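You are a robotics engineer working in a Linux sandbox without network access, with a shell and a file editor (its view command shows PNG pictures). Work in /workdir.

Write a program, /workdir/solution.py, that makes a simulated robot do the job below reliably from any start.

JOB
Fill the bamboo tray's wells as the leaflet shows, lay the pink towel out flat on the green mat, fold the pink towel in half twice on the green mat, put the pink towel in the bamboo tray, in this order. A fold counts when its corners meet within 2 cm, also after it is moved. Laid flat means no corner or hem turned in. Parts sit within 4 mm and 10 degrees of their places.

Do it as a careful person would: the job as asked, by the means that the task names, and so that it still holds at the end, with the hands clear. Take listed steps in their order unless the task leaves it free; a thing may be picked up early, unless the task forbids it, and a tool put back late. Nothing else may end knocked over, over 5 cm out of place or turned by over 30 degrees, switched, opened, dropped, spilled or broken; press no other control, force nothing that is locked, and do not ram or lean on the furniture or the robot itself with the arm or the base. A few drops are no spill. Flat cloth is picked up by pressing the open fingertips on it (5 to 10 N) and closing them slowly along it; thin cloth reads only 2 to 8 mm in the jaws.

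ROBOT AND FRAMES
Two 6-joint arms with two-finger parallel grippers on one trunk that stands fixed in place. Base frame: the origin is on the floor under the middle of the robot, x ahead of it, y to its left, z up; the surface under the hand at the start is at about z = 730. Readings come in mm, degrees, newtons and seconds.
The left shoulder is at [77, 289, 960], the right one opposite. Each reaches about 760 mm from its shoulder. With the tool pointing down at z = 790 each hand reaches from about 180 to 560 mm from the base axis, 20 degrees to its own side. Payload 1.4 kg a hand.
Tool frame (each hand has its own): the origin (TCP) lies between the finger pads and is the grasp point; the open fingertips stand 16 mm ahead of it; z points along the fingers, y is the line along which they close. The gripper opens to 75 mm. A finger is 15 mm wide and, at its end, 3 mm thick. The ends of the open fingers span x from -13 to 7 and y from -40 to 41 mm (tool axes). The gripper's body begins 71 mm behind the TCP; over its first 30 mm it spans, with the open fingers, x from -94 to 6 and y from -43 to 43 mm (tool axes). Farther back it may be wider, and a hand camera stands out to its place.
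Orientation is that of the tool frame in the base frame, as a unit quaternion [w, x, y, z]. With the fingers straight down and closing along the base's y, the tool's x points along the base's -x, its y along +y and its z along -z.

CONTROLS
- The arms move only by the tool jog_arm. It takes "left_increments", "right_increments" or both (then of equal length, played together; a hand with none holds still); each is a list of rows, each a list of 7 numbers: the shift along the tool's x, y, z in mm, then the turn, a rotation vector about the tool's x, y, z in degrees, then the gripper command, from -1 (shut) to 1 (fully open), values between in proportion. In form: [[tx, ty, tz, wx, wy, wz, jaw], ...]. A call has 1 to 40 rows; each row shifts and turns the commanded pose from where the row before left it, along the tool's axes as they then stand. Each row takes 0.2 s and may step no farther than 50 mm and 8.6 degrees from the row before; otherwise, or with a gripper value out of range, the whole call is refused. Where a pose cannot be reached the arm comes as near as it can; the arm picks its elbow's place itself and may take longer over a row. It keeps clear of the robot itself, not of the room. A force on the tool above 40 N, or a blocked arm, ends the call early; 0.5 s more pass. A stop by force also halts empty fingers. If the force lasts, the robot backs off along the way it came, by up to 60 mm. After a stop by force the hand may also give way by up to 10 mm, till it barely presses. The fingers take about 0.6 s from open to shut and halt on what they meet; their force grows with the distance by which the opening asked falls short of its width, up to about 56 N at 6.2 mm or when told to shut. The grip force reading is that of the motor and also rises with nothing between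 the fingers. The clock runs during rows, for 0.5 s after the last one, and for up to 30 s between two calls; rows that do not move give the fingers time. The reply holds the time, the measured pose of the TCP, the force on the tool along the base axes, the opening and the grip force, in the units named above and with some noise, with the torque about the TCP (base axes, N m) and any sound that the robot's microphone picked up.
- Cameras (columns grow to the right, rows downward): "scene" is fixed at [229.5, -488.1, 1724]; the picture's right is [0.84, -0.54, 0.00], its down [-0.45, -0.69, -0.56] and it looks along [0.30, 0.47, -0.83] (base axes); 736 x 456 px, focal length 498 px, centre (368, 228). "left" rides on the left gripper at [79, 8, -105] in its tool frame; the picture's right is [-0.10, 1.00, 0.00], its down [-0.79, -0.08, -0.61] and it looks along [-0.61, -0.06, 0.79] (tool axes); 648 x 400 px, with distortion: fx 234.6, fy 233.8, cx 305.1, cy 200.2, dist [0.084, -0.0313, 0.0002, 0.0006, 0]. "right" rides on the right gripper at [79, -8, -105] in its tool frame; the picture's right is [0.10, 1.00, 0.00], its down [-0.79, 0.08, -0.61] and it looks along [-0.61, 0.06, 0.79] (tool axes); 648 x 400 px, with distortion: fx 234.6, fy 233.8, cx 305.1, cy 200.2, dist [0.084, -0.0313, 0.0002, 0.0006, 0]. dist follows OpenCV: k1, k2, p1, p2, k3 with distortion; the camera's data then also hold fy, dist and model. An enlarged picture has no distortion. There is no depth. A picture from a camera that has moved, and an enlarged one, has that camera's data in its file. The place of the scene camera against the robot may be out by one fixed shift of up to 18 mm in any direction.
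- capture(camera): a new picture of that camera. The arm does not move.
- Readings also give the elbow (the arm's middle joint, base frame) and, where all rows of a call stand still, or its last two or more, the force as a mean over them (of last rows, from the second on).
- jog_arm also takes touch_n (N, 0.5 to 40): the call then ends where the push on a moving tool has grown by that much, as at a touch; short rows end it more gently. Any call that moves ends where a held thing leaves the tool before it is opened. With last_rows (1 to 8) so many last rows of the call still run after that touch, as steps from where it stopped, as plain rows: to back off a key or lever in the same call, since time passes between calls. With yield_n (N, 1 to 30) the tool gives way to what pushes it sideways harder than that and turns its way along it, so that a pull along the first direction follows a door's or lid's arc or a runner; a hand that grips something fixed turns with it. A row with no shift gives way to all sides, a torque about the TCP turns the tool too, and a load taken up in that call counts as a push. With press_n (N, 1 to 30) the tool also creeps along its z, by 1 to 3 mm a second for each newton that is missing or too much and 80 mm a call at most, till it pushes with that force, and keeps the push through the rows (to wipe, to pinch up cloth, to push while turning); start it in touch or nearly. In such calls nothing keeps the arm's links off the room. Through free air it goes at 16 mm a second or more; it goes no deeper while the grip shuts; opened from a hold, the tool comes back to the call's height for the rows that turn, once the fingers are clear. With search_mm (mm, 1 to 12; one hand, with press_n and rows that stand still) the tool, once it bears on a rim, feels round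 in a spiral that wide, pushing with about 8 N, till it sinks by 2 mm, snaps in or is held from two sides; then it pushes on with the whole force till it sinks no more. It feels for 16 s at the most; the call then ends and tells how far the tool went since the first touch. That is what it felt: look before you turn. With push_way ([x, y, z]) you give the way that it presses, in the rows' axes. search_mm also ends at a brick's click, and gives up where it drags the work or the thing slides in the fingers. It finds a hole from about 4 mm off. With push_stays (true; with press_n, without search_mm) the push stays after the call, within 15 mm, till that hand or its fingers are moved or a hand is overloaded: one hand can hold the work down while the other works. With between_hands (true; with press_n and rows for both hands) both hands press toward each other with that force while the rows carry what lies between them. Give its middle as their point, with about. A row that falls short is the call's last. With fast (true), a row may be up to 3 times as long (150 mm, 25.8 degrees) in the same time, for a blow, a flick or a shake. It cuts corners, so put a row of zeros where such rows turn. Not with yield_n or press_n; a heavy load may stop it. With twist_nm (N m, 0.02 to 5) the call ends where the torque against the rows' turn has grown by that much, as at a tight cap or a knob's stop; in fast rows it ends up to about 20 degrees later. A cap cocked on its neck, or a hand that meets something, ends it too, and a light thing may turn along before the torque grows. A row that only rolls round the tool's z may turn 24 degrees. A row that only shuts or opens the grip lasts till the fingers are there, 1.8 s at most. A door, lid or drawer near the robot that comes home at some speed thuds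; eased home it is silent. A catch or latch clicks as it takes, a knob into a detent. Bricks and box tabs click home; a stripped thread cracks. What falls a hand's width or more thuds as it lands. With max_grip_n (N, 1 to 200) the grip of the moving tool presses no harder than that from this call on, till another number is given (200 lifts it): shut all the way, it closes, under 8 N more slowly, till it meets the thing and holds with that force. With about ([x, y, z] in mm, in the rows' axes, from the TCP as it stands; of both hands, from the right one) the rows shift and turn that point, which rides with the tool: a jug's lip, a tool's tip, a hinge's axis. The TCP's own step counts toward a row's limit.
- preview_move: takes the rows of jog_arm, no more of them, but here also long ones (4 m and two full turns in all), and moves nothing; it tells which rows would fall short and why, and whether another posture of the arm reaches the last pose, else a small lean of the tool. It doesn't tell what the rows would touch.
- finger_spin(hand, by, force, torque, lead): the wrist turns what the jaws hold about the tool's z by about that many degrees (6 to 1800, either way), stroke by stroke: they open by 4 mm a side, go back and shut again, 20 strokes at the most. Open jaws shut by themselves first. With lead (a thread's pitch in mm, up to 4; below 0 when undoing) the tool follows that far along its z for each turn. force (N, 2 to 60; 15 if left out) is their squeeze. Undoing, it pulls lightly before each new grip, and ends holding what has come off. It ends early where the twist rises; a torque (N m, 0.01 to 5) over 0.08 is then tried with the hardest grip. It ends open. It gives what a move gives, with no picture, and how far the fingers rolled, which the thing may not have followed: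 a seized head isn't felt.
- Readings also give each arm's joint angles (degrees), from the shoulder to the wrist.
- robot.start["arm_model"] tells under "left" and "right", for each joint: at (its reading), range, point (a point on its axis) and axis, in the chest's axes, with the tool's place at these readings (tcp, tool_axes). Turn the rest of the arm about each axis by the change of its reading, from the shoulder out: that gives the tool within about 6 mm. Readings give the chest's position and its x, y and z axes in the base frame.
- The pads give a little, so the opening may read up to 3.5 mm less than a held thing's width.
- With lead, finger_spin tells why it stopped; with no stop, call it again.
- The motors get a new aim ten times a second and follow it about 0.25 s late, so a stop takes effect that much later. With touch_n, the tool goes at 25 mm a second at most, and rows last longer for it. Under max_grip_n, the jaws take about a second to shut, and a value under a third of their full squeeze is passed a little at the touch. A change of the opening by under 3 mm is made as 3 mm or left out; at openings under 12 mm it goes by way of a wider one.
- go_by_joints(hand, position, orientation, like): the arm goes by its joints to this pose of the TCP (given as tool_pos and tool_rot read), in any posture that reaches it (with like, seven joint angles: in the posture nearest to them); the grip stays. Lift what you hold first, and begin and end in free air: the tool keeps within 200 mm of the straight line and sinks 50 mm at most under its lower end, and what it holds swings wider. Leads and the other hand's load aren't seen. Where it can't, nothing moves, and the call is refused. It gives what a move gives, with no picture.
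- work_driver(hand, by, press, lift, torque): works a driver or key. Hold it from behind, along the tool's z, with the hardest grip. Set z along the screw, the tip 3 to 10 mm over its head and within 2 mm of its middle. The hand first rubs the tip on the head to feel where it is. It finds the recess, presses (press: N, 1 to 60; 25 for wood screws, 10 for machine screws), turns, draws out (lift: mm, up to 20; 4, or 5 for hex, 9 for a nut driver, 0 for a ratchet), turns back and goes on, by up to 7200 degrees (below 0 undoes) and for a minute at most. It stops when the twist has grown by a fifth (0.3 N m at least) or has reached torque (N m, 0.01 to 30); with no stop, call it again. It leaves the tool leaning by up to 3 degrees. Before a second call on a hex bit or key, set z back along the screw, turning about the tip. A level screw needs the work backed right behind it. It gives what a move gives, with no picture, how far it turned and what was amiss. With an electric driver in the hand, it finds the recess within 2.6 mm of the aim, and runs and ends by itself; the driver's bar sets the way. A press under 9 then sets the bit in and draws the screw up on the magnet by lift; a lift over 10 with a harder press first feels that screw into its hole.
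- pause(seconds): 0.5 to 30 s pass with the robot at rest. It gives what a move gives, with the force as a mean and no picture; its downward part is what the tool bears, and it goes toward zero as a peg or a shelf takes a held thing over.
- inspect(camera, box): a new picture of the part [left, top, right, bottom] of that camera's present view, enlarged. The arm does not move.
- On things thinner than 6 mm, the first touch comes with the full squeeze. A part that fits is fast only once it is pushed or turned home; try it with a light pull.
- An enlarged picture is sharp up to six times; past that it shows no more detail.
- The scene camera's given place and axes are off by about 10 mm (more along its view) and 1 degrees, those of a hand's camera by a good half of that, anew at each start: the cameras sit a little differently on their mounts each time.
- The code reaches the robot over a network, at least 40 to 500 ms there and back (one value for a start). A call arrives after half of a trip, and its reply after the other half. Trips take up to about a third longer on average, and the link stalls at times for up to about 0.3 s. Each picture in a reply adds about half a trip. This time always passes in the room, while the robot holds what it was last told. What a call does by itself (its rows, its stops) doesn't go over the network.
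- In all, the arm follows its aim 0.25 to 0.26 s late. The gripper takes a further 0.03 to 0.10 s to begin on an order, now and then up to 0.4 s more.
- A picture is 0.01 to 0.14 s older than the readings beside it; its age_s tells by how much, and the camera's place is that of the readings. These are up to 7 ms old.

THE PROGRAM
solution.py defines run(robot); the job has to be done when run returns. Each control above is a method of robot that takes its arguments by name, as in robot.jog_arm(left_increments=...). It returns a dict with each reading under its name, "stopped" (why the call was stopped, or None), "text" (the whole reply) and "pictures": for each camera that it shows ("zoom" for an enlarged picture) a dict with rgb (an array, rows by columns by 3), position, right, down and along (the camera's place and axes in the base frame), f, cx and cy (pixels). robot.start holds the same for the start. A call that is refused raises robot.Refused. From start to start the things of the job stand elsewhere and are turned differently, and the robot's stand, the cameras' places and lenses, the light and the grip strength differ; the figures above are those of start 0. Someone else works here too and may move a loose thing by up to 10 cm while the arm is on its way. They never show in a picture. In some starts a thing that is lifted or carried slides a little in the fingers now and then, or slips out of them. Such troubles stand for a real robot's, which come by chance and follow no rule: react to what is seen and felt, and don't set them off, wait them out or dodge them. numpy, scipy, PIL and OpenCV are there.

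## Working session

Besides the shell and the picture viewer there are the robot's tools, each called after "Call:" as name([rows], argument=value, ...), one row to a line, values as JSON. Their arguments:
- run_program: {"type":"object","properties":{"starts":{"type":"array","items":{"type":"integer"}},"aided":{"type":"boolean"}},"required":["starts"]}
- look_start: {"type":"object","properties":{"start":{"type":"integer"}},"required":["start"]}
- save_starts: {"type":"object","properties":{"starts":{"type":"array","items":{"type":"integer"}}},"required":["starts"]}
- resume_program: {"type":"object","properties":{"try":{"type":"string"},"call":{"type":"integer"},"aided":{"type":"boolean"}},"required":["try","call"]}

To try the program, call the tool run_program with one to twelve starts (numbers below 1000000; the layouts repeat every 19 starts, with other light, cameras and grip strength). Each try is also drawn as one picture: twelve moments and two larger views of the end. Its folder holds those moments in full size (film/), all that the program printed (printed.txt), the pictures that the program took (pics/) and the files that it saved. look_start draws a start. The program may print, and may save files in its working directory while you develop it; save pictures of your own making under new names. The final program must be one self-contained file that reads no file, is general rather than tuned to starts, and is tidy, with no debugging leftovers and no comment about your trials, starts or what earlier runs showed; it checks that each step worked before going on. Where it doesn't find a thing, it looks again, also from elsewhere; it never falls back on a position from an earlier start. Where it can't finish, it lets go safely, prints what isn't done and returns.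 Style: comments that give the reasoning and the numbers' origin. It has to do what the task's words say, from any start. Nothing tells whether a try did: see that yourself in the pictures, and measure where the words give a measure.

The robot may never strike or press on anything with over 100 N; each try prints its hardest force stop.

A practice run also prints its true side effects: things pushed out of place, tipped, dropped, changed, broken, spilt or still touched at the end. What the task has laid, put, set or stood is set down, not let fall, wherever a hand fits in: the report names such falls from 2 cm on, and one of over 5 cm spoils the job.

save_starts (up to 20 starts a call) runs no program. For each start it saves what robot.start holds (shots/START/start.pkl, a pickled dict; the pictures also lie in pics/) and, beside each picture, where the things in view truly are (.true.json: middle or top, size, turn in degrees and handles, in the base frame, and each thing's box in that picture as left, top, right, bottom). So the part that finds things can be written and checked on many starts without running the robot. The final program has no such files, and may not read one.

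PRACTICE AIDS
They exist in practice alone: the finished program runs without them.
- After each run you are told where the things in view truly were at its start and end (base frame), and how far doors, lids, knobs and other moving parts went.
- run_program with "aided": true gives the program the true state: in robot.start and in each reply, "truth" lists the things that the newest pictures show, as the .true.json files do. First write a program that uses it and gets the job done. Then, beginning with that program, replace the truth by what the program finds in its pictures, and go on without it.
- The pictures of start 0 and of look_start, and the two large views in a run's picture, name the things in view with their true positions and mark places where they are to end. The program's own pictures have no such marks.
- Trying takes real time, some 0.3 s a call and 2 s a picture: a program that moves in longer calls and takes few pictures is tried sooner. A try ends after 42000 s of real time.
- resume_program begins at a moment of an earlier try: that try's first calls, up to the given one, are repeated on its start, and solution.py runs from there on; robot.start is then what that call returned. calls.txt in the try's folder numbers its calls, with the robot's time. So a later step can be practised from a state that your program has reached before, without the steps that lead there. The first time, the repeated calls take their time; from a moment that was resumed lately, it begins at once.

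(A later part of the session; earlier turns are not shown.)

```bash
cd /workdir && cat p1_base.py
```

```text
import collections
import itertools
import math

import cv2
import numpy as np
from scipy import ndimage
from scipy.sparse import csgraph

# ---------------------------------------------------------------------------------------------
# Geometry. Millimetres, degrees and newtons; base frame unless a name says otherwise.
# ---------------------------------------------------------------------------------------------

HANDS = ("left", "right")
X, Y, Z = np.eye(3)
MAT_Z = 730.0  # the table's height, from the job's text
TIP_AHEAD = 16.0  # the fingertips stand this far ahead of the TCP, from the job's text


class Trouble(Exception):
    """A step that cannot be finished; the text says why."""


def vec(*numbers):
    return np.array(numbers, float)


def length(v):
    return np.linalg.norm(v, axis=-1)


def unit(v):
    return v / (length(v)[..., None] + 1e-9)


def at_height(point, z):
    return vec(point[0], point[1], z)


def bearing(v):
    return math.degrees(math.atan2(v[1], v[0]))


def toward(angle):
    return vec(math.cos(math.radians(angle)), math.sin(math.radians(angle)), 0)


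def wrap(angle, period=360.0):
    return (angle + period / 2) % period - period / 2


def ramp(x, zero, one):
    """0 at `zero`, 1 at `one`, linear between and flat outside."""
    return np.clip((x - zero) / (one - zero), 0, 1)


def turn(rotation_vector):
    return cv2.Rodrigues(np.radians(np.asarray(rotation_vector, float)))[0]


def turn_vector(rotation):
    """Inverse of turn(), for turns of less than half a circle."""
    axis = (rotation - rotation.T)[[2, 0, 1], [1, 2, 0]] / 2
    return unit(axis) * math.degrees(math.atan2(length(axis), (np.trace(rotation) - 1) / 2))


def from_quaternion(q):
    angle = 2 * math.atan2(length(vec(*q[1:])), q[0])
    return turn(unit(vec(*q[1:])) * math.degrees(angle))


def attitude(heading, pitch=0.0, roll=0.0):
    """Tool axes with the fingers down and the hand's camera looking toward `heading`; then the
    fingertips are swung forward by `pitch` and toward the tool's +y by `roll`."""
    return turn(Z * heading) @ turn(Y * -pitch) @ turn(X * roll) @ np.diag([-1.0, 1.0, -1.0])


def leaning(rotation, way, angle):
    """`rotation` with the fingertips swung by `angle` toward the level direction `way`."""
    return turn(np.cross(unit(at_height(way, 0)), Z) * angle) @ rotation


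def to_base(pose, points):
    """Points given in a flat frame (x, y, yaw) on the table, in the base frame."""
    return np.asarray(points, float) @ turn(Z * pose[2]).T + at_height(pose, 0)


def from_base(pose, points):
    return (np.asarray(points, float) - at_height(pose, 0)) @ turn(Z * pose[2])


# ---------------------------------------------------------------------------------------------
# The arms. The links are the distances between the joint points of robot.start["arm_model"].
# ---------------------------------------------------------------------------------------------

ARM_BASE = {"left": vec(60, 300, 960), "right": vec(60, -300, 960)}
SHOULDER_OUT, UPPER_ARM, FOREARM, WRIST_LINK = 20.0, 264.0, vec(-60, 0, 245), 74.0
WRIST_TO_TCP = vec(44, 0, 166.2)
CAMERA_AT = {"left": vec(79, 8, -105), "right": vec(79, -8, -105)}
# The joints' ranges less a few degrees for the calibration offsets. The elbow is straight at 14
# degrees and is kept well short of that, where the arm would be weak along its length.
JOINT_LOW = vec(-135, -80, 26, -85, -80, -113)
JOINT_HIGH = vec(135, 110, 160, 85, 80, 113)


def forward(hand, q):
    """The TCP's place and axes at these joint angles."""
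    axes = turn(Z * q[0])
    place = ARM_BASE[hand] + axes[:, 0] * SHOULDER_OUT
    for angle, link in zip(q[1:4], (Z * UPPER_ARM, FOREARM, Z * WRIST_LINK)):
        axes = axes @ turn(Y * angle)
        place = place + axes @ link
    axes = axes @ turn(X * q[4]) @ turn(Z * q[5])
    return place + axes @ WRIST_TO_TCP, axes


def inverse(hand, place, axes):
    """Joint angles for a pose, elbow up; a pose too far away gives a straight elbow."""
    wrist = place - axes @ WRIST_TO_TCP - ARM_BASE[hand]
    yaw = bearing(wrist)
    m = turn(Z * -yaw) @ axes
    pitch = math.atan2(m[0, 2], m[2, 2]) % (2 * math.pi)
    out = math.hypot(wrist[0], wrist[1]) - SHOULDER_OUT - WRIST_LINK * math.sin(pitch)
    up = wrist[2] - WRIST_LINK * math.cos(pitch)
    forearm = math.hypot(FOREARM[0], FOREARM[2])
    bend = math.acos(max(-1, min(1, (out**2 + up**2 - UPPER_ARM**2 - forearm**2)
                                 / (2 * UPPER_ARM * forearm))))
    shoulder = math.atan2(out, up) - math.atan2(forearm * math.sin(bend),
                                                UPPER_ARM + forearm * math.cos(bend))
    elbow = bend - math.atan2(FOREARM[0], FOREARM[2])
    side, roll = math.asin(max(-1, min(1, -m[1, 2]))), math.atan2(m[1, 0], m[1, 1])
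    return vec(yaw, *np.degrees([shoulder, elbow, pitch - shoulder - elbow, side, roll]))


def joint_room(q):
    """Degrees to the nearest joint limit; below zero the pose is out of reach."""
    return float(np.minimum(q - JOINT_LOW, JOINT_HIGH - q).min())
```

```bash
cd /workdir && cat p3_move.py
```

```text
# ---------------------------------------------------------------------------------------------
# Moving. All poses here are true ones; the calibration turns them into the robot's own.
# ---------------------------------------------------------------------------------------------

# How far friction leaves each joint behind its command, measured on moves through free air.
LAG = vec(0.08, 0.28, 0.2, 0.42, 0.35, 0.42)
ROW_SECONDS, ROWS_A_CALL = 0.2, 40
FULL_OPENING = 75.0
PARTS_TOP = 816.0  # no part stands higher, in the tray or in its well
# The hand's bulk in tool axes, from the job's text: fingertips, the corners of the gripper's
# body with its rails, the camera, and the wrist's motors.
HAND_POINTS = np.array(
    [(x, y, 16) for x in (-13, 7) for y in (-12, 12)]
    + [(x, y, z) for x in (-94, 6) for y in (-55, 55) for z in (-71, -101)]
    + [(x, y, z) for x in (62, 102) for y in (-28, 28) for z in (-85, -128)]
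    + [(-44 + x, y, -180) for x, y in ((-70, 0), (70, 0), (0, -70), (0, 70))], float)


def eased(count):
    """`count` fractions up to 1 that speed up over the first two rows and slow down over the last
    three, so that the soft joints do not overshoot and what hangs in the hand does not swing."""
    k = np.arange(count)
    speed = np.minimum(1, np.minimum((k + 1) / 2.5, (count - k) / 3.5))
    return np.cumsum(speed) / speed.sum()


class Rig:
    """The robot, with what is known about it and the table."""

    def __init__(self, robot):
        self.robot = robot
        self.calibration = Calibration(robot.start)
        self.leaflet = None
        self.standing = [(0, 0, *TRAY_HALF)]  # where parts stand in the tray: u, v and half sizes
        self.joints, self.width, self.jaw, self.aim = {}, {}, {}, {}
        self._read(robot.start)
        for hand in HANDS:
            self.aim[hand] = self.joints[hand]
            self.jaw[hand] = min(self.width[hand] + 0.5, FULL_OPENING)

    def _read(self, reply):
        self.reply = reply
        for hand in HANDS:
            if hand + "_tool_pos" in reply:
                self.joints[hand] = inverse(hand, vec(*reply[hand + "_tool_pos"]),
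                                            from_quaternion(reply[hand + "_tool_rot"]))
                self.width[hand] = reply[hand + "_width"]

    def pose(self, hand):
        return forward(hand, self.joints[hand] + self.calibration.offsets(hand))

    def joints_for(self, hand, place, axes):
        return inverse(hand, place, axes) - self.calibration.offsets(hand)

    def room(self, hand, place, axes):
        """How freely the hand can take this pose: the least of its joints' room (degrees) and of
        half its distance (mm) from the things around. Below zero it can't."""
        points = place + HAND_POINTS @ axes.T
        # The beam that carries the arms ends 135 mm ahead of the base axis and below z = 900.
        gaps = [np.maximum(points[:, 0] - 150, points[:, 2] - 910).min(),
                points[4:, 2].min() - MAT_Z - 8]
        if self.leaflet is not None:
            # It leans back by about 25 degrees and is 265 mm high; 15 mm are kept from it.
            u, v, z = from_base(self.leaflet, points).T
            gaps.append(np.max([0.4 * (z - MAT_Z) - u, abs(v) - LEAFLET_HALF,
                                z - MAT_Z - 265], 0).min() - 15)
        u, v, z = from_base(self.calibration.tray, points[4:]).T
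        for at_u, at_v, half_u, half_v, top in [(0, 0, *TRAY_HALF, RACK_Z)] + [
                (*box, PARTS_TOP) for box in self.standing]:
            gaps.append(np.max([abs(u - at_u) - half_u, abs(v - at_v) - half_v, z - top], 0).min() - 6)
        return min(joint_room(self.joints_for(hand, place, axes)), min(gaps) / 2)

    def _rows(self, hand, joint_rows, openings):
        """jog_arm rows that lead the joints through these angles. Each joint is commanded ahead
        by its lag, to the side that it moves to. Also gives how far each joint last went one way."""
        before = self.joints[hand]
        lead, run = self.aim[hand] - before, np.zeros(6)
        place, axes = forward(hand, before + lead)
        rows = []
        for q, opening in zip(joint_rows, openings):
            step = q - before
            run = np.where(step * run < 0, 0, run) + step
            lead = lead + (LAG * np.sign(step) - lead) * (1 - np.exp(-abs(step) / 0.2))
            new_place, new_axes = forward(hand, q + lead)
            rows.append([*((new_place - place) @ axes), *turn_vector(axes.T @ new_axes),
                         2 * opening / FULL_OPENING - 1])
            before, place, axes = q, new_place, new_axes
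        self.aim[hand], self.jaw[hand] = before + lead, openings[-1]
        return [[round(float(number), 4) for number in row] for row in rows], run

    def play(self, joint_rows, openings=None, rest=0, **options):
        """Runs rows of joint angles for one hand or both, then `rest` still rows. `openings`
        gives a hand's opening in mm, as one number or one for each row. True if nothing stopped it."""
        rows, runs = {}, {}
        for hand, qs in joint_rows.items():
            opening = np.broadcast_to((openings or {}).get(hand, self.jaw[hand]), len(qs))
            rows[hand], runs[hand] = self._rows(hand, [*qs] + [qs[-1]] * rest,
                                                [*opening] + [opening[-1]] * rest)
        for first in range(0, len(qs) + rest, ROWS_A_CALL):
            self._read(self.robot.jog_arm(**{hand + "_increments": some[first:first + ROWS_A_CALL]
                                             for hand, some in rows.items()}, **options))
            if self.reply["stopped"]:
                break
        # The command itself is not reported. After a stop or a press it is where the hand is;
        # otherwise a joint that has been moving shows by how much the reckoning has drifted.
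        for hand, run in runs.items():
            lead, due = self.aim[hand] - self.joints[hand], LAG * np.sign(run)
            lead = np.where(abs(run) > 1, due + np.clip((lead - due) / 2, -LAG, LAG),
                            np.clip(lead, -1.5 * LAG, 1.5 * LAG))
            self.aim[hand] = self.joints[hand] + lead * (not self.reply["stopped"]
                                                         and "press_n" not in options)
        return not self.reply["stopped"]

    def move(self, paths, speed=150.0, openings=None, rest=0, **options):
        """Leads one hand or both in straight lines through lists of poses, equally many for each.
        `speed` is in mm a second; turning by a degree takes as long as going 5 mm."""
        keys = {hand: [self.pose(hand), *poses] for hand, poses in paths.items()}
        legs = np.max([[max(length(b[0] - a[0]), 5 * length(turn_vector(a[1].T @ b[1])), 1e-3)
                        for a, b in zip(poses, poses[1:])] for poses in keys.values()], 0)
        steady = legs.sum() / (speed * ROW_SECONDS)
        count = math.ceil(steady + min(2.2, 2 * steady))
        phases = np.interp(eased(count) * legs.sum(), np.r_[0, np.cumsum(legs)],
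                           range(len(legs) + 1))
        joint_rows = {hand: [] for hand in keys}
        for hand, poses in keys.items():
            for phase in phases:
                leg = min(int(phase), len(legs) - 1)
                (a, a_axes), (b, b_axes), part = poses[leg], poses[leg + 1], phase - leg
                q = self.joints_for(hand, a + part * (b - a),
                                    a_axes @ turn(part * turn_vector(a_axes.T @ b_axes)))
                if joint_room(q) < min(-3, joint_room(self.joints[hand]) - 1):
                    note("out of reach", hand, a + part * (b - a), q)  # DEV
                    raise Trouble(f"the way is out of the {hand} arm's reach")
                joint_rows[hand].append(q)
        return self.play(joint_rows, openings, rest, **options)

    def travel(self, goals, openings=None, rest=1):
        """Takes empty hands to poses by their joints, which always stays within reach, lifted
        where the arc between would dip below the lower of its ends."""
        goal = {hand: self.joints_for(hand, *pose) for hand, pose in goals.items()}
        count = 3
        while True:
            joint_rows, longest = {}, 0
            for hand, q in goal.items():
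                start = self.joints[hand]
                floor = min(forward(hand, start)[0][2], forward(hand, q)[0][2], 900)
                poses, joint_rows[hand] = [forward(hand, start)], []
                for part in eased(count):
                    row = start + part * (q - start)
                    place, axes = forward(hand, row)
                    if place[2] < floor - 1:
                        row = inverse(hand, at_height(place, floor), axes)
                    joint_rows[hand].append(row)
                    poses.append(forward(hand, row))
                longest = max([longest] + [max(length(b[0] - a[0]) / 44,
                                               length(turn_vector(a[1].T @ b[1])) / 6.8)
                                           for a, b in zip(poses, poses[1:])])
            if longest <= 1:  # rows stay short of jog_arm's limits, with the lead added
                break
            count += 1
        if not self.play(joint_rows, openings, rest):
            raise Trouble("an arm was stopped on its way: " + self.reply["stopped"])

    def settle(self, goals, within=1.0, tries=4):
        """Corrects until the readings put the fingertips within so many mm of their goals."""
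        for _ in range(tries):
            off = {hand: [pose] for hand, pose in goals.items()
                   if length(self.pose(hand)[0] - pose[0]) > within}
            if not off:
                return
            self.move(off, speed=60)

    def shift(self, offsets, speed=100.0, **options):
        """Moves hands by offsets, without turning them."""
        return self.move({hand: [(self.pose(hand)[0] + offset, self.pose(hand)[1])]
                          for hand, offset in offsets.items()}, speed, **options)

    def grip(self, openings, **options):
        """Only opens or shuts: each hand goes through its openings (mm), one a row."""
        openings = {hand: np.atleast_1d(some) for hand, some in openings.items()}
        return self.play({hand: [self.joints[hand]] * len(some) for hand, some in openings.items()},
                         openings, **options)

    def snap(self, hand, box=None):
        """A picture from a hand's camera; with `box`, that part of it enlarged."""
        if box is None:
            data = self.robot.capture(camera=hand)["pictures"][hand]
        else:
            data = self.robot.inspect(camera=hand, box=[int(b) for b in box])["pictures"]["zoom"]
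        return self.calibration.take(data, hand)

    def look(self, hand):
        """A whole picture with the hand itself blacked out, placed by the edges it shows."""
        picture = self.snap(hand)
        picture.rgb[picture.hand_mask(self.width[hand])] = 0
        self.calibration.loosen_tray()
        picture.fitted = self.calibration.observe(picture)
        keep("look", picture)  # DEV
        return picture

    def close_up(self, picture, points, margin):
        """An enlarged picture of the points, from where the whole `picture` was just taken."""
        pixels = picture.project(np.asarray(points))
        low = np.clip(pixels.min(0) - margin, 0, picture.size - 40)
        high = np.clip(pixels.max(0) + margin, low + 40, picture.size)
        close = self.snap(picture.hand, [*low, *high])
        keep("close", close)  # DEV
        return close


# ---------------------------------------------------------------------------------------------
# The first look round
# ---------------------------------------------------------------------------------------------

SIDE = {"left": 1, "right": -1}
TIPS_BOX = (195, 110, 415, 246)  # holds both open fingertips wherever the camera sits on its mount
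# Views for the left hand, mirrored for the right: place, heading, pitch and roll. They are high
# above the table, on its near half, and differ in every joint so that the offsets show.
SURVEY_VIEWS = (((260, 210, 1000), 0, 8, 0), ((330, 330, 990), -50, 10, 12),
                ((300, 170, 960), 35, 5, -12), ((370, 260, 930), -10, 12, 0))
SPARE_VIEWS = (((300, 480, 1000), -20, 12, 0), ((380, 180, 1020), 60, 15, 0))


def mirrored(hand, place, heading, pitch, roll):
    s = SIDE[hand]
    return vec(*place) * (1, s, 1), attitude(s * heading, pitch, s * roll)


def rest_pose(hand):
    """Above the near edge of the table on the hand's own side, out of the other's way."""
    return mirrored(hand, (250, 400, 980), 10, 5, 0)


def fit_best(calibration, part, spread, guesses, pictures, outline):
    """Fits the pictures from each guess of the mat's or the tray's pose. Gives, best first, how
    many points of that outline fitted and the calibration that goes with it."""
    before, fits = (calibration.state, calibration.cov), []
    for guess in guesses:
        calibration.state, calibration.cov = before[0].copy(), before[1].copy()
        calibration.forget(part, spread, guess)
        fitted = calibration.observe(*pictures)
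        fits.append((fitted[outline], calibration.state, calibration.cov))
    calibration.state, calibration.cov = before
    note("fits", guesses, [int(fit[0]) for fit in fits])  # DEV
    return sorted(fits, key=lambda fit: -fit[0])


def adopt(calibration, fit, pictures):
    calibration.state, calibration.cov = fit[1:]
    for picture in pictures:
        calibration.observe(picture)


def fit_mat(rig, pictures):
    """Finds the mat and fits it to the pictures. Uncalibrated views disagree by centimetres, so
    besides the best placement the best one square to the robot is tried, for either hand's views."""
    guesses = [find_mat(pictures, range(-20, 21, 2)), find_mat(pictures, [0])]
    guesses += [find_mat([p for p in pictures if p.hand == hand], [0]) for hand in HANDS]
    guesses = [guess for k, guess in enumerate(guesses)
               if all(length((guess - other) * (1, 1, 6)) > 30 for other in guesses[:k])]
    best = fit_best(rig.calibration, Calibration.MAT, (25, 25, 3), guesses, pictures, 0)[0]
    found = best[0] > 35 * len(pictures)  # a true fit has 60 points a picture or more
    if found:
        adopt(rig.calibration, best, pictures)
    return found


def fit_tray(rig, pictures):
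    """Finds the tray anew and fits it to the pictures. The end with the wells is the one at which
    clearly more of their rims fit."""
    pose = find_tray(pictures)
    if pose is None:
        return False
    best, other = fit_best(rig.calibration, Calibration.TRAY, (15, 15, 4),
                           [pose, pose - 180 * Z], pictures, 2)
    found = best[0] > 30 + 1.5 * other[0]
    if found:
        adopt(rig.calibration, best, pictures)
    return found


def refit_tray(rig, pictures):
    """Fits a tray that has been shifted. Its wells may be filled by now, so the end that has them
    is taken to point about as it did."""
    pose = find_tray(pictures)
    if pose is not None:
        pose[2] = rig.calibration.tray[2] + wrap(pose[2] - rig.calibration.tray[2], 180)
        best, = fit_best(rig.calibration, Calibration.TRAY, (15, 15, 4), [pose], pictures, 1)
        if best[0] > 30 * len(pictures):
            adopt(rig.calibration, best, pictures)


def survey(rig):
    """Calibrates both hands and finds the mat, the tray and the leaflet. Gives the pictures."""
    calibration = rig.calibration
    pictures, tip_views, uncalibrated = [], {hand: [] for hand in HANDS}, set(HANDS)
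    for number, view in enumerate(SURVEY_VIEWS + SPARE_VIEWS, 1):
        rig.travel({hand: mirrored(hand, *view) for hand in HANDS},
                   {hand: FULL_OPENING for hand in HANDS}, rest=2)
        for hand in HANDS:
            pictures.append(rig.snap(hand))
            if hand in uncalibrated:
                tip_views[hand].append(rig.snap(hand, TIPS_BOX))
        if number < len(SURVEY_VIEWS):
            continue
        for hand in sorted(uncalibrated):
            tips = find_fingertips(tip_views[hand])
            if tips is not None and calibration.fit_fingertips(tip_views[hand][-1], tips):
                uncalibrated.remove(hand)
        for picture in pictures:
            calibration.pose(picture)
            if picture.hand not in uncalibrated:
                picture.rgb[picture.hand_mask(FULL_OPENING)] = 0
        if not uncalibrated and fit_mat(rig, pictures) and fit_tray(rig, pictures):
            rig.leaflet = find_leaflet(pictures)
            for picture in pictures: keep("survey", picture)  # DEV
            return pictures
    raise Trouble("the fingertips, the mat or the tray could not be made out")


def other(hand):
    return HANDS[hand == "left"]


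def look_over(rig, points, earlier=(), hands=HANDS):
    """Takes an empty hand to where its camera sees the most of the points, as steeply as it can
    and from another side than the earlier pictures did, and gives the picture."""
    middle, options = points.mean(0), []
    for hand in hands:
        radial = bearing(middle - ARM_BASE[hand])
        mount, mount_axes = rig.calibration.camera_in_tool(hand)
        for swing, back, height in itertools.product((0, -35, 35, -70, 70), (30, 110, 190, 270),
                                                     (380, 310)):
            eye = at_height(middle, MAT_Z + height) - back * toward(radial + swing)
            # The picture is clear of the fingers from the tool's axis to 38 degrees ahead of it.
            axes = attitude(radial + swing, math.degrees(math.atan2(back, height)) - 19)
            pose = eye - axes @ mount, axes
            if rig.room(hand, *pose) < 3:
                continue
            local = (points - eye) @ axes @ mount_axes
            across, down = local[:, 0] / local[:, 2], local[:, 1] / local[:, 2]
            seen = (abs(across) < 1.1) & (down > -0.76) & (down < np.where(abs(across) < 0.15, 0.3, -0.15))
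            fresh = min([length(eye - picture.place) for picture in earlier] + [220]) / 220
            options.append((seen.mean() + 0.6 * fresh - back / 1000 - abs(swing) / 700
                            - length(pose[0] - rig.pose(hand)[0]) / 4000, hand, pose))
    if not options:
        raise Trouble("no camera can be brought over the place to be looked at")
    _, hand, pose = max(options, key=lambda option: option[0])
    rig.travel({hand: pose, other(hand): rest_pose(other(hand))}, {hand: FULL_OPENING}, rest=2)
    return rig.look(hand)
```

```bash
cd /workdir && cat p5_towel.py && cat exphead.py && cat devhead.py && cat exp_flat1.py && cat build.py && cat lg && cat exp.py
```

```text
# ---------------------------------------------------------------------------------------------
# Seeing the towel
# ---------------------------------------------------------------------------------------------

TOWEL_LONG, TOWEL_SHORT = 418.0, 276.0  # measured on the towel lying flat
CLOTH_Z = 735.0  # the top of one layer


class Cloth:
    """The towel's footprint: what some picture shows pink and none shows bare, so that several
    views carve away what a heap's height adds to each."""

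    def __init__(self, pictures, mat, z=CLOTH_Z):
        plan = Plan(mat[:2] - (350, 490), mat[:2] + (350, 490), 2)
        points = plan.points(z)
        u, v, _ = from_base(mat, points).transpose(2, 0, 1)
        on_mat = in_box(u, v, MAT_HALF[0] - 15, MAT_HALF[1] - 15) > 0
        pink, bare, glare, seen = np.zeros((4, *u.shape), bool)
        for picture in pictures:
            view = picture.colours(points)
            blown = (view[..., 0] > 240) & (view[..., 2] >= view[..., 1]) & on_mat
            pale = ndimage.binary_erosion((is_pale(view) > 0.7) & (is_pink(view) < 0.1) & ~blown,
                                          iterations=2)  # blurred edges are pale too, but thin
            pink |= is_pink(view) > 0.3
            bare |= (is_mat(view) > 0.6) | pale
            glare |= blown
            seen |= view.max(-1) > 8
        mask = ndimage.binary_opening((pink | glare) & ~bare, np.ones((3, 3)))
        labels, count = ndimage.label(mask)
        self.area, self.whole, self.tips = 0.0, False, []
        if not count:
            return
        mask = labels == 1 + np.argmax(ndimage.sum(pink, labels, range(1, count + 1)))
        mask = ndimage.binary_fill_holes(ndimage.binary_closing(mask, np.ones((3, 3))))
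        around = ndimage.binary_dilation(mask, iterations=3) & ~mask
        contour = max(cv2.findContours(np.uint8(mask), cv2.RETR_EXTERNAL, cv2.CHAIN_APPROX_NONE)[0],
                      key=len)[:, 0]
        self.area = mask.sum() * plan.cell**2
        self.whole = (around & ~seen).sum() < 12
        self.plan, self.mask, self.points = plan, mask, points[mask]
        self.outline = evenly(points[contour[:, 1], contour[:, 0]], 2.0)
        self.tips = self._find_tips()

    def covers(self, points):
        cells = np.round((np.asarray(points)[..., :2] - self.plan.low) / self.plan.cell).astype(int)
        return self.mask[tuple(np.moveaxis(np.clip(cells, 0, np.array(self.mask.shape) - 1), -1, 0))]

    def _find_tips(self):
        """Where the outline comes to a point, judged over 30 mm to either side."""
        line = self.outline
        before, after = (unit(np.roll(line, k, 0) - line) for k in (15, -15))
        inward = unit(before + after)
        angle = np.degrees(np.arccos(np.clip((before * after).sum(1), -1, 1)))
        angle[~self.covers(line + 8 * inward)] = 180
        sharpest = (angle == ndimage.minimum_filter1d(angle, 21, mode="wrap")) & (angle < 140)
        tips = []
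        for k in np.flatnonzero(sharpest):
            # A corner that lies out has two straight hems, 80 mm long at least, at a right angle.
            hems = [line.take(k + way * np.arange(5, 41), 0, mode="wrap") for way in (-1, 1)]
            sides = [unit(hem[-1] - hem[0]) for hem in hems]
            bow = max(abs(np.cross(hem - hem[0], side)[:, 2]).max() for hem, side in zip(hems, sides))
            square = ramp(abs(sides[0] @ sides[1]), 0.4, 0.15) * ramp(bow, 8, 3)
            tips.append(Tip(line[k], inward[k], angle[k], sides, square))
        return tips


Tip = collections.namedtuple("Tip", "point inward angle sides square")


def long_hem(cloth):
    """The two tips most likely to be the ends of a long hem, the left one first: about as far
    apart as that hem is long, and best of all square corners whose sides point at each other."""
    def likelihood(pair):
        way = pair[0].point - pair[1].point
        score = -max(TOWEL_LONG - 5 - length(way), 2.5 * (length(way) - TOWEL_LONG - 10), 0)
        for tip in pair:
            aligned = max(abs(side @ unit(way)) for side in tip.sides)
            score += 60 * tip.square * ramp(aligned, 0.85, 0.97) - max(tip.angle - 100, 0)
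        return score

    return sorted(max(itertools.combinations(cloth.tips, 2), key=likelihood),
                  key=lambda tip: -tip.point[1])


def evenly(line, step):
    """A closed line, smoothed a little and with its points `step` apart."""
    line = ndimage.gaussian_filter1d(line, 1.0, axis=0, mode="wrap")
    line = np.vstack([line, line[:1]])
    along = np.r_[0, np.cumsum(length(np.diff(line, axis=0)))]
    return np.stack([np.interp(np.arange(0, along[-1], step), along, k) for k in line.T], 1)


def see_towel(rig, expected, views=2):
    """Looks at the towel where it is expected, from at least so many sides and until all of its
    outline has been seen. If it is not there, the whole mat is searched."""
    mat, pictures = rig.calibration.mat, []
    quarters = [to_base(mat, [(u - 60, v + dv, MAT_Z) for u in (-200, 0, 150) for dv in (-150, 150)])
                for v in (250, -250, 0)]
    for _ in range(6):
        pictures.append(look_over(rig, expected, pictures))
        cloth = Cloth(pictures, rig.calibration.mat)
        if cloth.area > 0.08 * TOWEL_LONG * TOWEL_SHORT:
            expected = cloth.outline[::15]
            if cloth.whole and len(pictures) >= views:
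                keep("cloth", pictures[-1], outline=cloth.outline, tips=[tuple(t) for t in cloth.tips], area=cloth.area)  # DEV
                return cloth
        elif quarters:
            expected = quarters.pop(0)
    raise Trouble("the towel cannot be seen whole")


# ---------------------------------------------------------------------------------------------
# Handling cloth. Places here are those of the point between the fingertips.
# ---------------------------------------------------------------------------------------------

TIP = vec(-3, 0, TIP_AHEAD)  # the middle of the fingers' ends, in tool axes
LEANS = sorted(np.arange(-40, 76, 2.5), key=abs)


def tip_pose(point, axes):
    return point - axes @ TIP, axes


def tip_of(rig, hand):
    place, axes = rig.pose(hand)
    return place + axes @ TIP


def within_reach(rig, hand, point, axes):
    """The pose with the fingertips at the point, leaned away from the shoulder or toward it no
    more than the arm needs; None if no lean will do."""
    for angle in LEANS:
        pose = tip_pose(point, leaning(axes, point - ARM_BASE[hand], angle))
        if rig.room(hand, *pose) > 1:
            return pose
    return None


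def carry(rig, paths, speed=150.0, **options):
    """Leads fingertips through (point, axes) waypoints. Cloth does not mind how the hand leans,
    so the axes give way wherever the arm could not follow otherwise."""
    keys = {hand: [(tip_of(rig, hand), rig.pose(hand)[1]), *path] for hand, path in paths.items()}
    legs = np.max([[length(b[0] - a[0]) for a, b in zip(path, path[1:])]
                   for path in keys.values()], 0)
    poses = {hand: [] for hand in paths}
    for hand, path in keys.items():
        for (a, a_axes), (b, b_axes), leg in zip(path, path[1:], legs):
            for part in np.linspace(0, 1, 2 + int(leg / 50))[1:]:
                pose = within_reach(rig, hand, a + part * (b - a),
                                    a_axes @ turn(part * turn_vector(a_axes.T @ b_axes)))
                if pose is None:
                    raise Trouble(f"the towel's way is out of the {hand} arm's reach")
                poses[hand].append(pose)
    return rig.move(poses, speed, **options)


def plan_pinch(rig, hand, point, heading, leeway, pitch=0.0):
    """The tool axes nearest to this heading and pitch with which the hand can pinch at the point,
    and how far off they are. Both fingertips must bear alike, so the hand is never rolled."""
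    options = [(abs(swing) * 0.6 + abs(tilt - pitch), swing, tilt)
               for swing in range(-int(leeway // 10) * 10, int(leeway) + 1, 10)
               for tilt in range(-30, 46, 5)]
    for cost, swing, tilt in sorted(options):
        axes = attitude(heading + swing, tilt)
        if all(rig.room(hand, *tip_pose(at_height(point, MAT_Z + up), axes)) > 1 for up in (5, 70)):
            return axes, cost
    return None, math.inf


def pinch(rig, hand, point, axes, opening=50.0, press=6.0):
    """Presses the open fingertips on the cloth at the point and closes them along it. True if
    there is cloth in the jaws."""
    rig.travel({hand: tip_pose(at_height(point, MAT_Z + 80), axes)}, {hand: opening}, rest=0)
    # A pitched finger's end reaches 10 mm to either side of its middle, so one edge is lower.
    edge = 10 * abs(axes[2, 0])
    above = tip_pose(at_height(point, MAT_Z + 16 + edge), axes)
    rig.move({hand: [above]}, 120)
    rig.settle({hand: above}, within=2.0, tries=1)
    down = [round(float(k), 3) for k in -axes[2]]
    for _ in range(4):
        before = tip_of(rig, hand)[2]
        rig.grip({hand: [opening] * 5}, press_n=press, push_way=down)
        note("pressed", tip_of(rig, hand) - at_height(point, MAT_Z + edge))  # DEV
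        if before - tip_of(rig, hand)[2] < 2 or tip_of(rig, hand)[2] < MAT_Z + edge + 1:
            break
    keep("touch", rig.snap(hand, (175, 90, 435, 250)))  # DEV
    rig.grip({hand: opening * vec(0.6, 0.3, 0)}, press_n=press, push_way=down)
    keep("shut", rig.snap(hand, (175, 90, 435, 250)))  # DEV
    note("pinched", tip_of(rig, hand) - at_height(point, MAT_Z + edge), rig.width[hand])  # DEV
    return rig.width[hand] > 1.0
def corners(): return truth('pink towel','own_corners')
def tw(tag):
    C=corners(); note('TOWEL',tag,C.round().astype(int).tolist(),truth('pink towel','lies_open'),'top',truth('pink towel','top_z'),'sides',[int(length(C[i]-C[(i+1)%4])) for i in range(4)],[int(length(C[i]-C[i+2])) for i in range(2)])
def shot(rig,tag,P=None,rad=330):
    scene(rig,tag,corners().mean(0) if P is None else P,rad); tw(tag)
def gauge(rig): return at_height(rig.calibration.mat,0)-at_height(truth('green mat','top'),0)
def let_go(rig,hands,opening=30):
    rig.grip({h:opening for h in hands}); 
    rig.move({h:[(rig.pose(h)[0]-30*rig.pose(h)[1][:,2]+10*Z,rig.pose(h)[1]),within_reach(rig,h,at_height(tip_of(rig,h),850),rig.pose(h)[1])] for h in hands},150)
def own(rig,hand,tag): keep(tag,rig.snap(hand,(145,50,465,250)))
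def qpinch(rig,hand,p,axes,opening,press=6,steps=5):
    above=tip_pose(at_height(p,750+10*abs(axes[2,0])),axes)
    if length(rig.pose(hand)[0]-above[0])>90 or length(turn_vector(rig.pose(hand)[1].T@axes))>20: rig.travel({hand:tip_pose(at_height(p,800),axes)},{hand:opening},rest=0)
    rig.move({hand:[above]},120,{hand:opening}); rig.settle({hand:above},1.5,2)
    down=[round(float(k),3) for k in -axes[2]]
    rig.grip({hand:[opening]*12},press_n=press,push_way=down); t0=tip_of(rig,hand)-at_height(p,730)
    os=opening*np.linspace(1,0,steps+1)[1:]
    while len(os) and not rig.grip({hand:os},press_n=press,push_way=down): os=os[1:][os[1:]<rig.width[hand]-2]
    note('PINCH',hand,t0,tip_of(rig,hand)-at_height(p,730),rig.width[hand]); return rig.width[hand]>1
def rel(rig,hand,k): return (corners()[k]+gauge(rig)-tip_of(rig,hand))@rig.pose(hand)[1]
def scoop(rig,hand,hem,inward,heading,roll,opening,gap,push,end=0,press=6,steps=6,shut=0):
    """outer fingertip lands `gap` outside the hem, slides `push` inward before closing and `end` more while closing"""
    ax=leaning(attitude(heading),inward,roll); s=-np.sign(ax[:,1]@inward)
    def pose(point,o): return point-ax@vec(-3,s*(o/2+3),16),ax
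    p=at_height(hem,730)-inward*(gap+3)
    rig.travel({hand:pose(p+70*Z,opening)},{hand:opening},rest=0); rig.move({hand:[pose(p+18*Z,opening)]},120); rig.settle({hand:pose(p+18*Z,opening)},1.5,2)
    down=[round(float(k),3) for k in -ax[2]]
    def tip(): P,A=rig.pose(hand); return P+A@vec(-3,s*(rig.width[hand]/2+3),16)
    rig.grip({hand:[opening]*12},press_n=press,push_way=down); t0=tip()
    if push:
        P=rig.pose(hand)[0]; rig.play({hand:[rig.joints_for(hand,P+inward*push*k,ax) for k in np.linspace(0,1,9)[1:]]},press_n=press,push_way=down); own(rig,hand,'pushed'); tw('pushed')
    t1=tip(); os=np.linspace(opening,shut,steps+1)[1:]; done=0
    while done<steps:
        q=[rig.joints_for(hand,*pose(t1+inward*end*(k+1)/steps,max(o,8))) for k,o in enumerate(os)][done:]
        if rig.play({hand:q},{hand:os[done:]},press_n=press,push_way=down): break
        done=max(done+1,int((os>rig.width[hand]-1).sum()))
    if shut: rig.grip({hand:[shut/2,0]})
    note('SCOOP',hand,t0-p,t1-p,tip()-p,rig.width[hand])
def park(rig,h): rig.travel({h:mirrored(h,(330,300,1230),0,45,0)})
def err(tag):
    C=corners(); d=lambda i,j:int(round(length((C[i]-C[j])[:2])))
    note('ERR',tag,{f'{i}{j}':d(i,j) for i in range(4) for j in range(i) if d(i,j)<120})
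def midfold(rig,h,p,way,half,opening,dest,lay,tag,press=9):
    ax,cost=min((plan_pinch(rig,h,p,bearing(way)+f,0) for f in(90,-90)),key=lambda a:a[1]+abs(wrap(bearing(-a[0][:,0])-20))/10 if a[0] is not None else 1e9)
    qpinch(rig,h,p,ax,opening,press,8); tw(tag+'pinched'); own(rig,h,tag+'own')
    carry(rig,{h:[(p+Z*half*.5,ax)]},80)
    tw_=wrap(bearing(lay)-bearing(way),180); a2=turn(Z*tw_)@ax
    def go(ks,sp,**k): return carry(rig,{h:[(dest+lay*a+Z*z,leaning(a2,-lay,l)) for a,z,l in ks]},sp,**k)
    carry(rig,{h:[(p+Z*(half+25),ax)]},80); go(((-half-110,half+25,0),),100,rest=3); shot(rig,tag+'hang',tip_of(rig,h)-half/2*Z,240); note(rig.width)
    go(((-half-90,half+2,0),(-half+20,half-35,5),(-.4*half,.45*half,15),(-30,40,25),(0,14,35)),110,rest=1); tw(tag+'down')
    rig.grip({h:40}); rig.shift({h:-50*rig.pose(h)[1][:,2]+40*Z}); shot(rig,tag+'free',truth('pink towel'),180); err(tag)
def trace(rig,h,tag,lay,order=(1,2,3,0)):
    C=corners()+gauge(rig); t=tip_of(rig,h); s=np.cross(Z,lay); m=C[list(order[1:3])].mean(0)
    note('TR',tag,'tip',t.round().astype(int).tolist(),'back',int((t-m)@lay),*[(int(round(-(C[k]-m)@lay)),int(round((C[k]-m)@s)),int(C[k][2]-730)) for k in order],'w',rig.width[h])
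NAMES=['base coat bottle','colour coat bottle','gloss coat bottle','nail oil bottle','sanding block']
USE_TRUTH=[False]
def in_tray(rig,name):
    """true place of a thing, carried over to the calibration's frame by way of the tray"""
    T=truth('bamboo tray'); tp=vec(T[0],T[1],float(truth('bamboo tray','yaw')))
    for t in _D['truth']:
        if t['name']=='bamboo tray' and 'centre' in t: tp[2]=t['yaw']
    return to_base(rig.calibration.tray,from_base(tp,truth(name)))
def dev_spots(rig,spots,first=0):
    if not _D['truth'] or any(truth(n) is None for n in NAMES): return spots
    tr=[in_tray(rig,n)-37*Z for n in NAMES[first:first+len(spots)]]
    note('SPOTERR',[((f-t)[:2].round().astype(int).tolist(),round(float(s),2)) for (f,s),t in zip(spots,tr)])
    return [(at_height(t,ground_at(rig.calibration.tray,t)),1) for t in tr] if USE_TRUTH[0] else spots
def dev_held(rig,held,tag,number=None,look=False):
    f=held.foot(); s=''; t=''
    if number is not None: s=(f-well_of(rig.calibration,number))@turn(Z*rig.calibration.tray[2])
    if look and _D['truth']:
        n=NAMES[PARTS.index(held.part)]
        t=('true centre-model',(in_tray(rig,n)-37*Z-f)@rig.pose(held.hand)[1],'tilt',truth(n,'tilt'))
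    note('HELD',tag,'w',rig.width[held.hand],held.foot_in_tool if tag=='gripped' else s,'F',rig.reply.get(held.hand+'_ft_force'),*t)
def offs(tag,ref,order):
    """corners relative to corner `ref`"""
    C=corners(); P=C[:,:2]; mx=max(length(P[i]-P[j]) for i in order for j in order)
    note('OFF',tag,*[f'{k}:'+str((C[k]-at_height(C[ref],730)).round().astype(int).tolist()) for k in order],'max',int(round(mx)))
def hand_balls(hand,place,axes):
    """spheres that hold hand and arm"""
    q=inverse(hand,place,axes); b=[((x,y,-86),22) for x in(-78,-44,-10) for y in(-36,0,36)]+[((-10,0,-10),20),((-22,0,-45),32),((-44,0,-125),38),((-44,0,-166),45),((-75,0,-166),38),((20,0,-125),12),((50,0,-120),12),((85,0,-108),26)]
    out=[(*(place+axes@vec(*p)),r) for p,r in b]
    ax=turn(Z*q[0]); p=ARM_BASE[hand]+ax[:,0]*SHOULDER_OUT
    for angle,link,n in zip(q[1:4],(Z*UPPER_ARM,FOREARM,Z*WRIST_LINK),(5,6,2)):
        ax=ax@turn(Y*angle); out+=[(*(p+ax@link*k/n),45) for k in range(n)]; p=p+ax@link
    return np.array(out)
def hands_gap(L,R):
    a,b=hand_balls('left',*L),hand_balls('right',*R)
    return (length(a[:,None,:3]-b[None,:,:3])-a[:,None,3]-b[None,:,3]).min()
import pickle as _pk, time as _time, os as _os, traceback as _tb, copy as _copy
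import numpy as _np
_np.set_printoptions(suppress=True, linewidth=200, precision=1)
_LOG=open('log.txt','w'); _KEPT=[]; _STATES={}; _D={'n':0,'t':0,'truth':None,'rig':None,'t0':_time.time()}
def note(*a):
    _LOG.write(f"#{_D['n']} {_D['t']:.0f}s "+' '.join(str(round(x,1)) if isinstance(x,float) else str(x) for x in a)+'\n'); _LOG.flush()
def keep(tag,picture,**extra):
    d={k:v for k,v in picture.__dict__.items() if k!='rgb'}
    d.update(extra); d.update(tag=tag,n=_D['n'],truth=_D['truth'],rgb=picture.rgb.round().astype('uint8'))
    import cv2
    d['rgb']=cv2.imencode('.png',d['rgb'])[1]
    if _D['rig'] is not None: d['state']=_D['rig'].calibration.state.copy()
    _KEPT.append(d)
def truth(name,key='centre'):
    for t in _D['truth'] or []:
        if t['name']==name and key in t: return _np.array(t[key])
class Proxy:
    def __init__(s,robot): s._r=robot; s.start=robot.start; s.Refused=robot.Refused; _D['truth']=robot.start.get('truth')
    def __getattr__(s,name):
        f=getattr(s._r,name)
        def call(**k):
            if _D['rig'] is not None:
                _STATES[_D['n']]=_copy.deepcopy({a:b for a,b in _D['rig'].__dict__.items() if a not in('robot','reply','calibration')}|{'cal':_D['rig'].calibration.__dict__})
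            _D['n']+=1; r=f(**k); _D['t']=r.get('t',_D['t'])
            if r.get('truth'):
                old={(t['name'],'centre' in t):t for t in _D['truth'] or []}; old.update({(t['name'],'centre' in t):t for t in r['truth']}); _D['truth']=list(old.values())
            if name not in('capture','inspect'):
                extra=[l[:170] for l in r['text'].split('\n') if not l.startswith(('left_','right_','chest','t:','right joints','left joints'))]
                hs=[h for h in('left','right') if h+'_increments' in k]
                note('  jog',len(k.get(hs[0]+'_increments')) if hs else name,{a:b for a,b in k.items() if 'incr' not in a} or '',*[f"{h[0]} {r[h+'_tool_pos']} F{r[h+'_ft_force']} w{r[h+'_width']} g{r[h+'_gripper_force']}" for h in hs],extra or '')
            return r
        return call
def scene(rig,tag='scene',P=None,rad=300):
    if P is None: d=rig.robot.capture(camera='scene')['pictures']['scene']; rig.scene0={k:v for k,v in d.items() if k!='rgb'}
    else:
        c=rig.scene0; dd=_np.array(P,float)-c['position']; z=dd@c['along']; u=c['cx']+c['f']*(dd@c['right'])/z; v=c['cy']+c['f']*(dd@c['down'])/z; r=c['f']*rad/z
        u=min(max(u,20),716); v=min(max(v,20),436)
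        d=rig.robot.inspect(camera='scene',box=[int(x) for x in(max(0,u-r),max(0,v-r*.62),min(736,u+r),min(456,v+r*.62))])['pictures']['zoom']
    keep(tag,Picture(d))
def make_rig(robot,resume=None):
    robot=Proxy(robot)
    if resume is None:
        rig=Rig(robot); rig.scene0={k:v for k,v in robot.start['pictures']['scene'].items() if k!='rgb'}
    else:
        st=_pk.load(open(f'/workdir/runs/{resume[0]}/states.pkl','rb'))[resume[1]]
        rig=Rig.__new__(Rig); rig.calibration=Calibration.__new__(Calibration); rig.calibration.__dict__.update(st.pop('cal')); rig.__dict__.update(st); rig.robot=robot; _D['n']=resume[1]
        rig._read(robot.start); rig.aim=dict(rig.joints)
    _D['rig']=rig; return rig
def finish():
    if _D['rig'] is not None: _STATES[_D['n']]=_copy.deepcopy({a:b for a,b in _D['rig'].__dict__.items() if a not in('robot','reply','calibration')}|{'cal':_D['rig'].calibration.__dict__})
    note('real time',_time.time()-_D['t0']); _pk.dump(_KEPT,open('kept.pkl','wb')); _pk.dump(_STATES,open('states.pkl','wb'))
def work_place(rig):
    c=rig.calibration
    tl=to_base(c.tray,[(a*100,b*165,0) for a in(-1,1) for b in(-1,1)])[:,1].max()
    return vec(max(c.mat[0]-275,255)+125,max(20,tl+240),0)
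def tip_plan(rig,hand,tip,inset=20):
    p=tip.point+inset*tip.inward; h=bearing(tip.inward)
    a=plan_pinch(rig,hand,p,h,45,25); b=plan_pinch(rig,hand,p,h+180,45,0)
    return (p,)+(a if a[1]<=b[1] else b)
def let_go(rig,hands):
    rig.grip({h:50 for h in hands}); 
    rig.move({h:[(rig.pose(h)[0]-30*rig.pose(h)[1][:,2]+10*Z,rig.pose(h)[1]),within_reach(rig,h,at_height(tip_of(rig,h),850),rig.pose(h)[1])] for h in hands},150)
def run(robot):
    rig=make_rig(robot)
    pics=survey(rig); W=work_place(rig); note('W',W)
    expected=Cloth(pics,rig.calibration.mat).outline[::15]
    for attempt in range(4):
        cloth=see_towel(rig,expected); tw('seen'); note('AREA',cloth.area,[(t.point[:2].round(),int(t.angle)) for t in cloth.tips if t.angle<115])
        if cloth.area>0.96e5: break
        L,R=long_hem(cloth); pl,pr=tip_plan(rig,'left',L),tip_plan(rig,'right',R); dirn=bearing(L.point-R.point)
        note('PAIR',L.point,R.point,dirn,pl[2],pr[2])
        if pl[2]+pr[2]>100 or abs(dirn-90)>65 or length(L.point-R.point)<320:
            hand='right' if pr[2]<40 else 'left'; p,axes,cost=tip_plan(rig,hand,R)
            rig.travel({other(hand):rest_pose(other(hand))})
            if not pinch(rig,hand,p,axes,60): let_go(rig,[hand]); continue
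            a=attitude(bearing(W-ARM_BASE[hand]),15) if hand=='left' else attitude(70,15)
            carry(rig,{hand:[(at_height(p,790),axes),(to_base(W,(-90,-40,790)),a),(to_base(W,(-70,-160,790)),a),(to_base(W,(-70,-170,742)),a)]},150)
            tw('towed'); note('width',rig.width[hand]); let_go(rig,[hand]); expected=to_base(W,[(a,b,735) for a in(-80,0,170) for b in(-200,0,200)]); continue
        rig.travel({'right':rest_pose('right')})
        ok=pinch(rig,'left',pl[0],pl[1],60)
        ok2=ok and pinch(rig,'right',pr[0],pr[1],60)
        if not ok2: let_go(rig,HANDS if ok else ['left']); continue
        d=length(pl[0]-pr[0]); a=attitude(0,20)
        carry(rig,{'left':[(at_height(pl[0],790),pl[1]),(to_base(W,(60,d/2,1000)),a)],'right':[(at_height(pr[0],790),pr[1]),(to_base(W,(60,-d/2,1000)),a)]},150,rest=1)
        shot(rig,'up',to_base(W,(60,0,880)),420)
        carry(rig,{'left':[(to_base(W,(60,215,1000)),a)],'right':[(to_base(W,(60,-215,1000)),a)]},25,touch_n=5)
        d=length(tip_of(rig,'left')-tip_of(rig,'right')); note('SPAN',d,rig.width); shot(rig,'taut',to_base(W,(60,0,880)),420)
        d-=8
        carry(rig,{h:[(to_base(W,(u,SIDE[h]*d/2,z)),attitude(0,pt)) for u,z,pt in((170,1010,20),(130,960,20),(-70,780,15),(-110,743,10))] for h in HANDS},130)
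        shot(rig,'laid'); let_go(rig,HANDS)
        expected=to_base(W,[(a,b,735) for a in(-125,0,125) for b in(-200,0,200)])
import sys,glob,re
mode=sys.argv[1] if len(sys.argv)>1 else 'dev'
parts=sorted(glob.glob('p[1-8]_*.py'))
body=''.join(open(p).read() for p in parts)
if mode=='final':
    src=open('p0_doc.py').read()+body+open('p9_run.py').read()
    src=''.join(l for l in src.splitlines(True) if not l.rstrip().endswith('# DEV'))
else:
    src=open('devhead.py').read()+body+open('exphead.py').read()+open('p9_run.py' if mode=='dev' else mode).read()
    src+='''
_run=run
def run(robot):
    try: _run(robot)
    except Exception as e: note(_tb.format_exc()); print('EXC',repr(e)[:200])
    finally: finish()
'''
open('solution.py','w').write(src); compile(src,'solution.py','exec')
open('lib.py','w').write('def note(*a):\n    if VERBOSE[0]: print(*a)\nVERBOSE=[0]\ndef keep(*a,**k): pass\n'+body)
#!/bin/bash
# lg run [pattern] : log without noise
f=$(ls -d /workdir/runs/*$1 | tail -1); grep -v -e ' observe ' -e ' fits ' $f/log.txt | grep -E "${2:-.}" | cut -c1-${3:-200}
def run(robot):
    rig=make_rig(robot,('048_start15',130)); rig.snap('left'); yaw=40.5; u=toward(yaw); v=np.cross(Z,u)
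    C=corners()+gauge(rig); M=at_height(C.mean(0),730)
    P={'left':M-14*v,'right':M-v*(203-20)}; best=[]
    for pl in range(10,39,4):
        for hr in (90,-90):
            for pr in range(-20,30,5):
                for roll in (0,5,10):
                    A={'left':attitude(yaw-90,pl),'right':leaning(attitude(yaw+hr,pr),u,roll)}; Q=[tip_pose(P[h],A[h]) for h in HANDS]
                    best.append((min(rig.room('left',*Q[0]),rig.room('right',*Q[1]),hands_gap(*Q)/4,3)-roll/5-abs(pl-20)/100-abs(pr)/100,pl,hr,pr,roll))
    b=max(best); note('room',b); _,pl,hr,pr,roll=b
    A={'left':attitude(yaw-90,pl),'right':leaning(attitude(yaw+hr,pr),u,roll)}
    rig.travel({'left':rest_pose('left')})
    for h in ('right','left'): qpinch(rig,h,P[h],A[h],56,10,8); own(rig,h,'bown')
    shot(rig,'bpinched'); d=length(P['left']-P['right']); M=(P['left']+P['right'])/2; note('d',d)
    def go(ks,sp,**k): return carry(rig,{h:[(vec(x,y,730+z)+toward(b+90)*SIDE[h]*d/2,leaning(turn(Z*(b-yaw))@A[h],-toward(b),l)) for x,y,z,b,l in ks] for h in HANDS},sp,**k)
    go(((*M[:2],70,yaw,0),(*M[:2],165,yaw,0),(400,30,165,10,0)),90,rest=3); shot(rig,'bhang',vec(400,30,830),200); note(rig.width); offs('hang',1,(0,1,2,3))
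```

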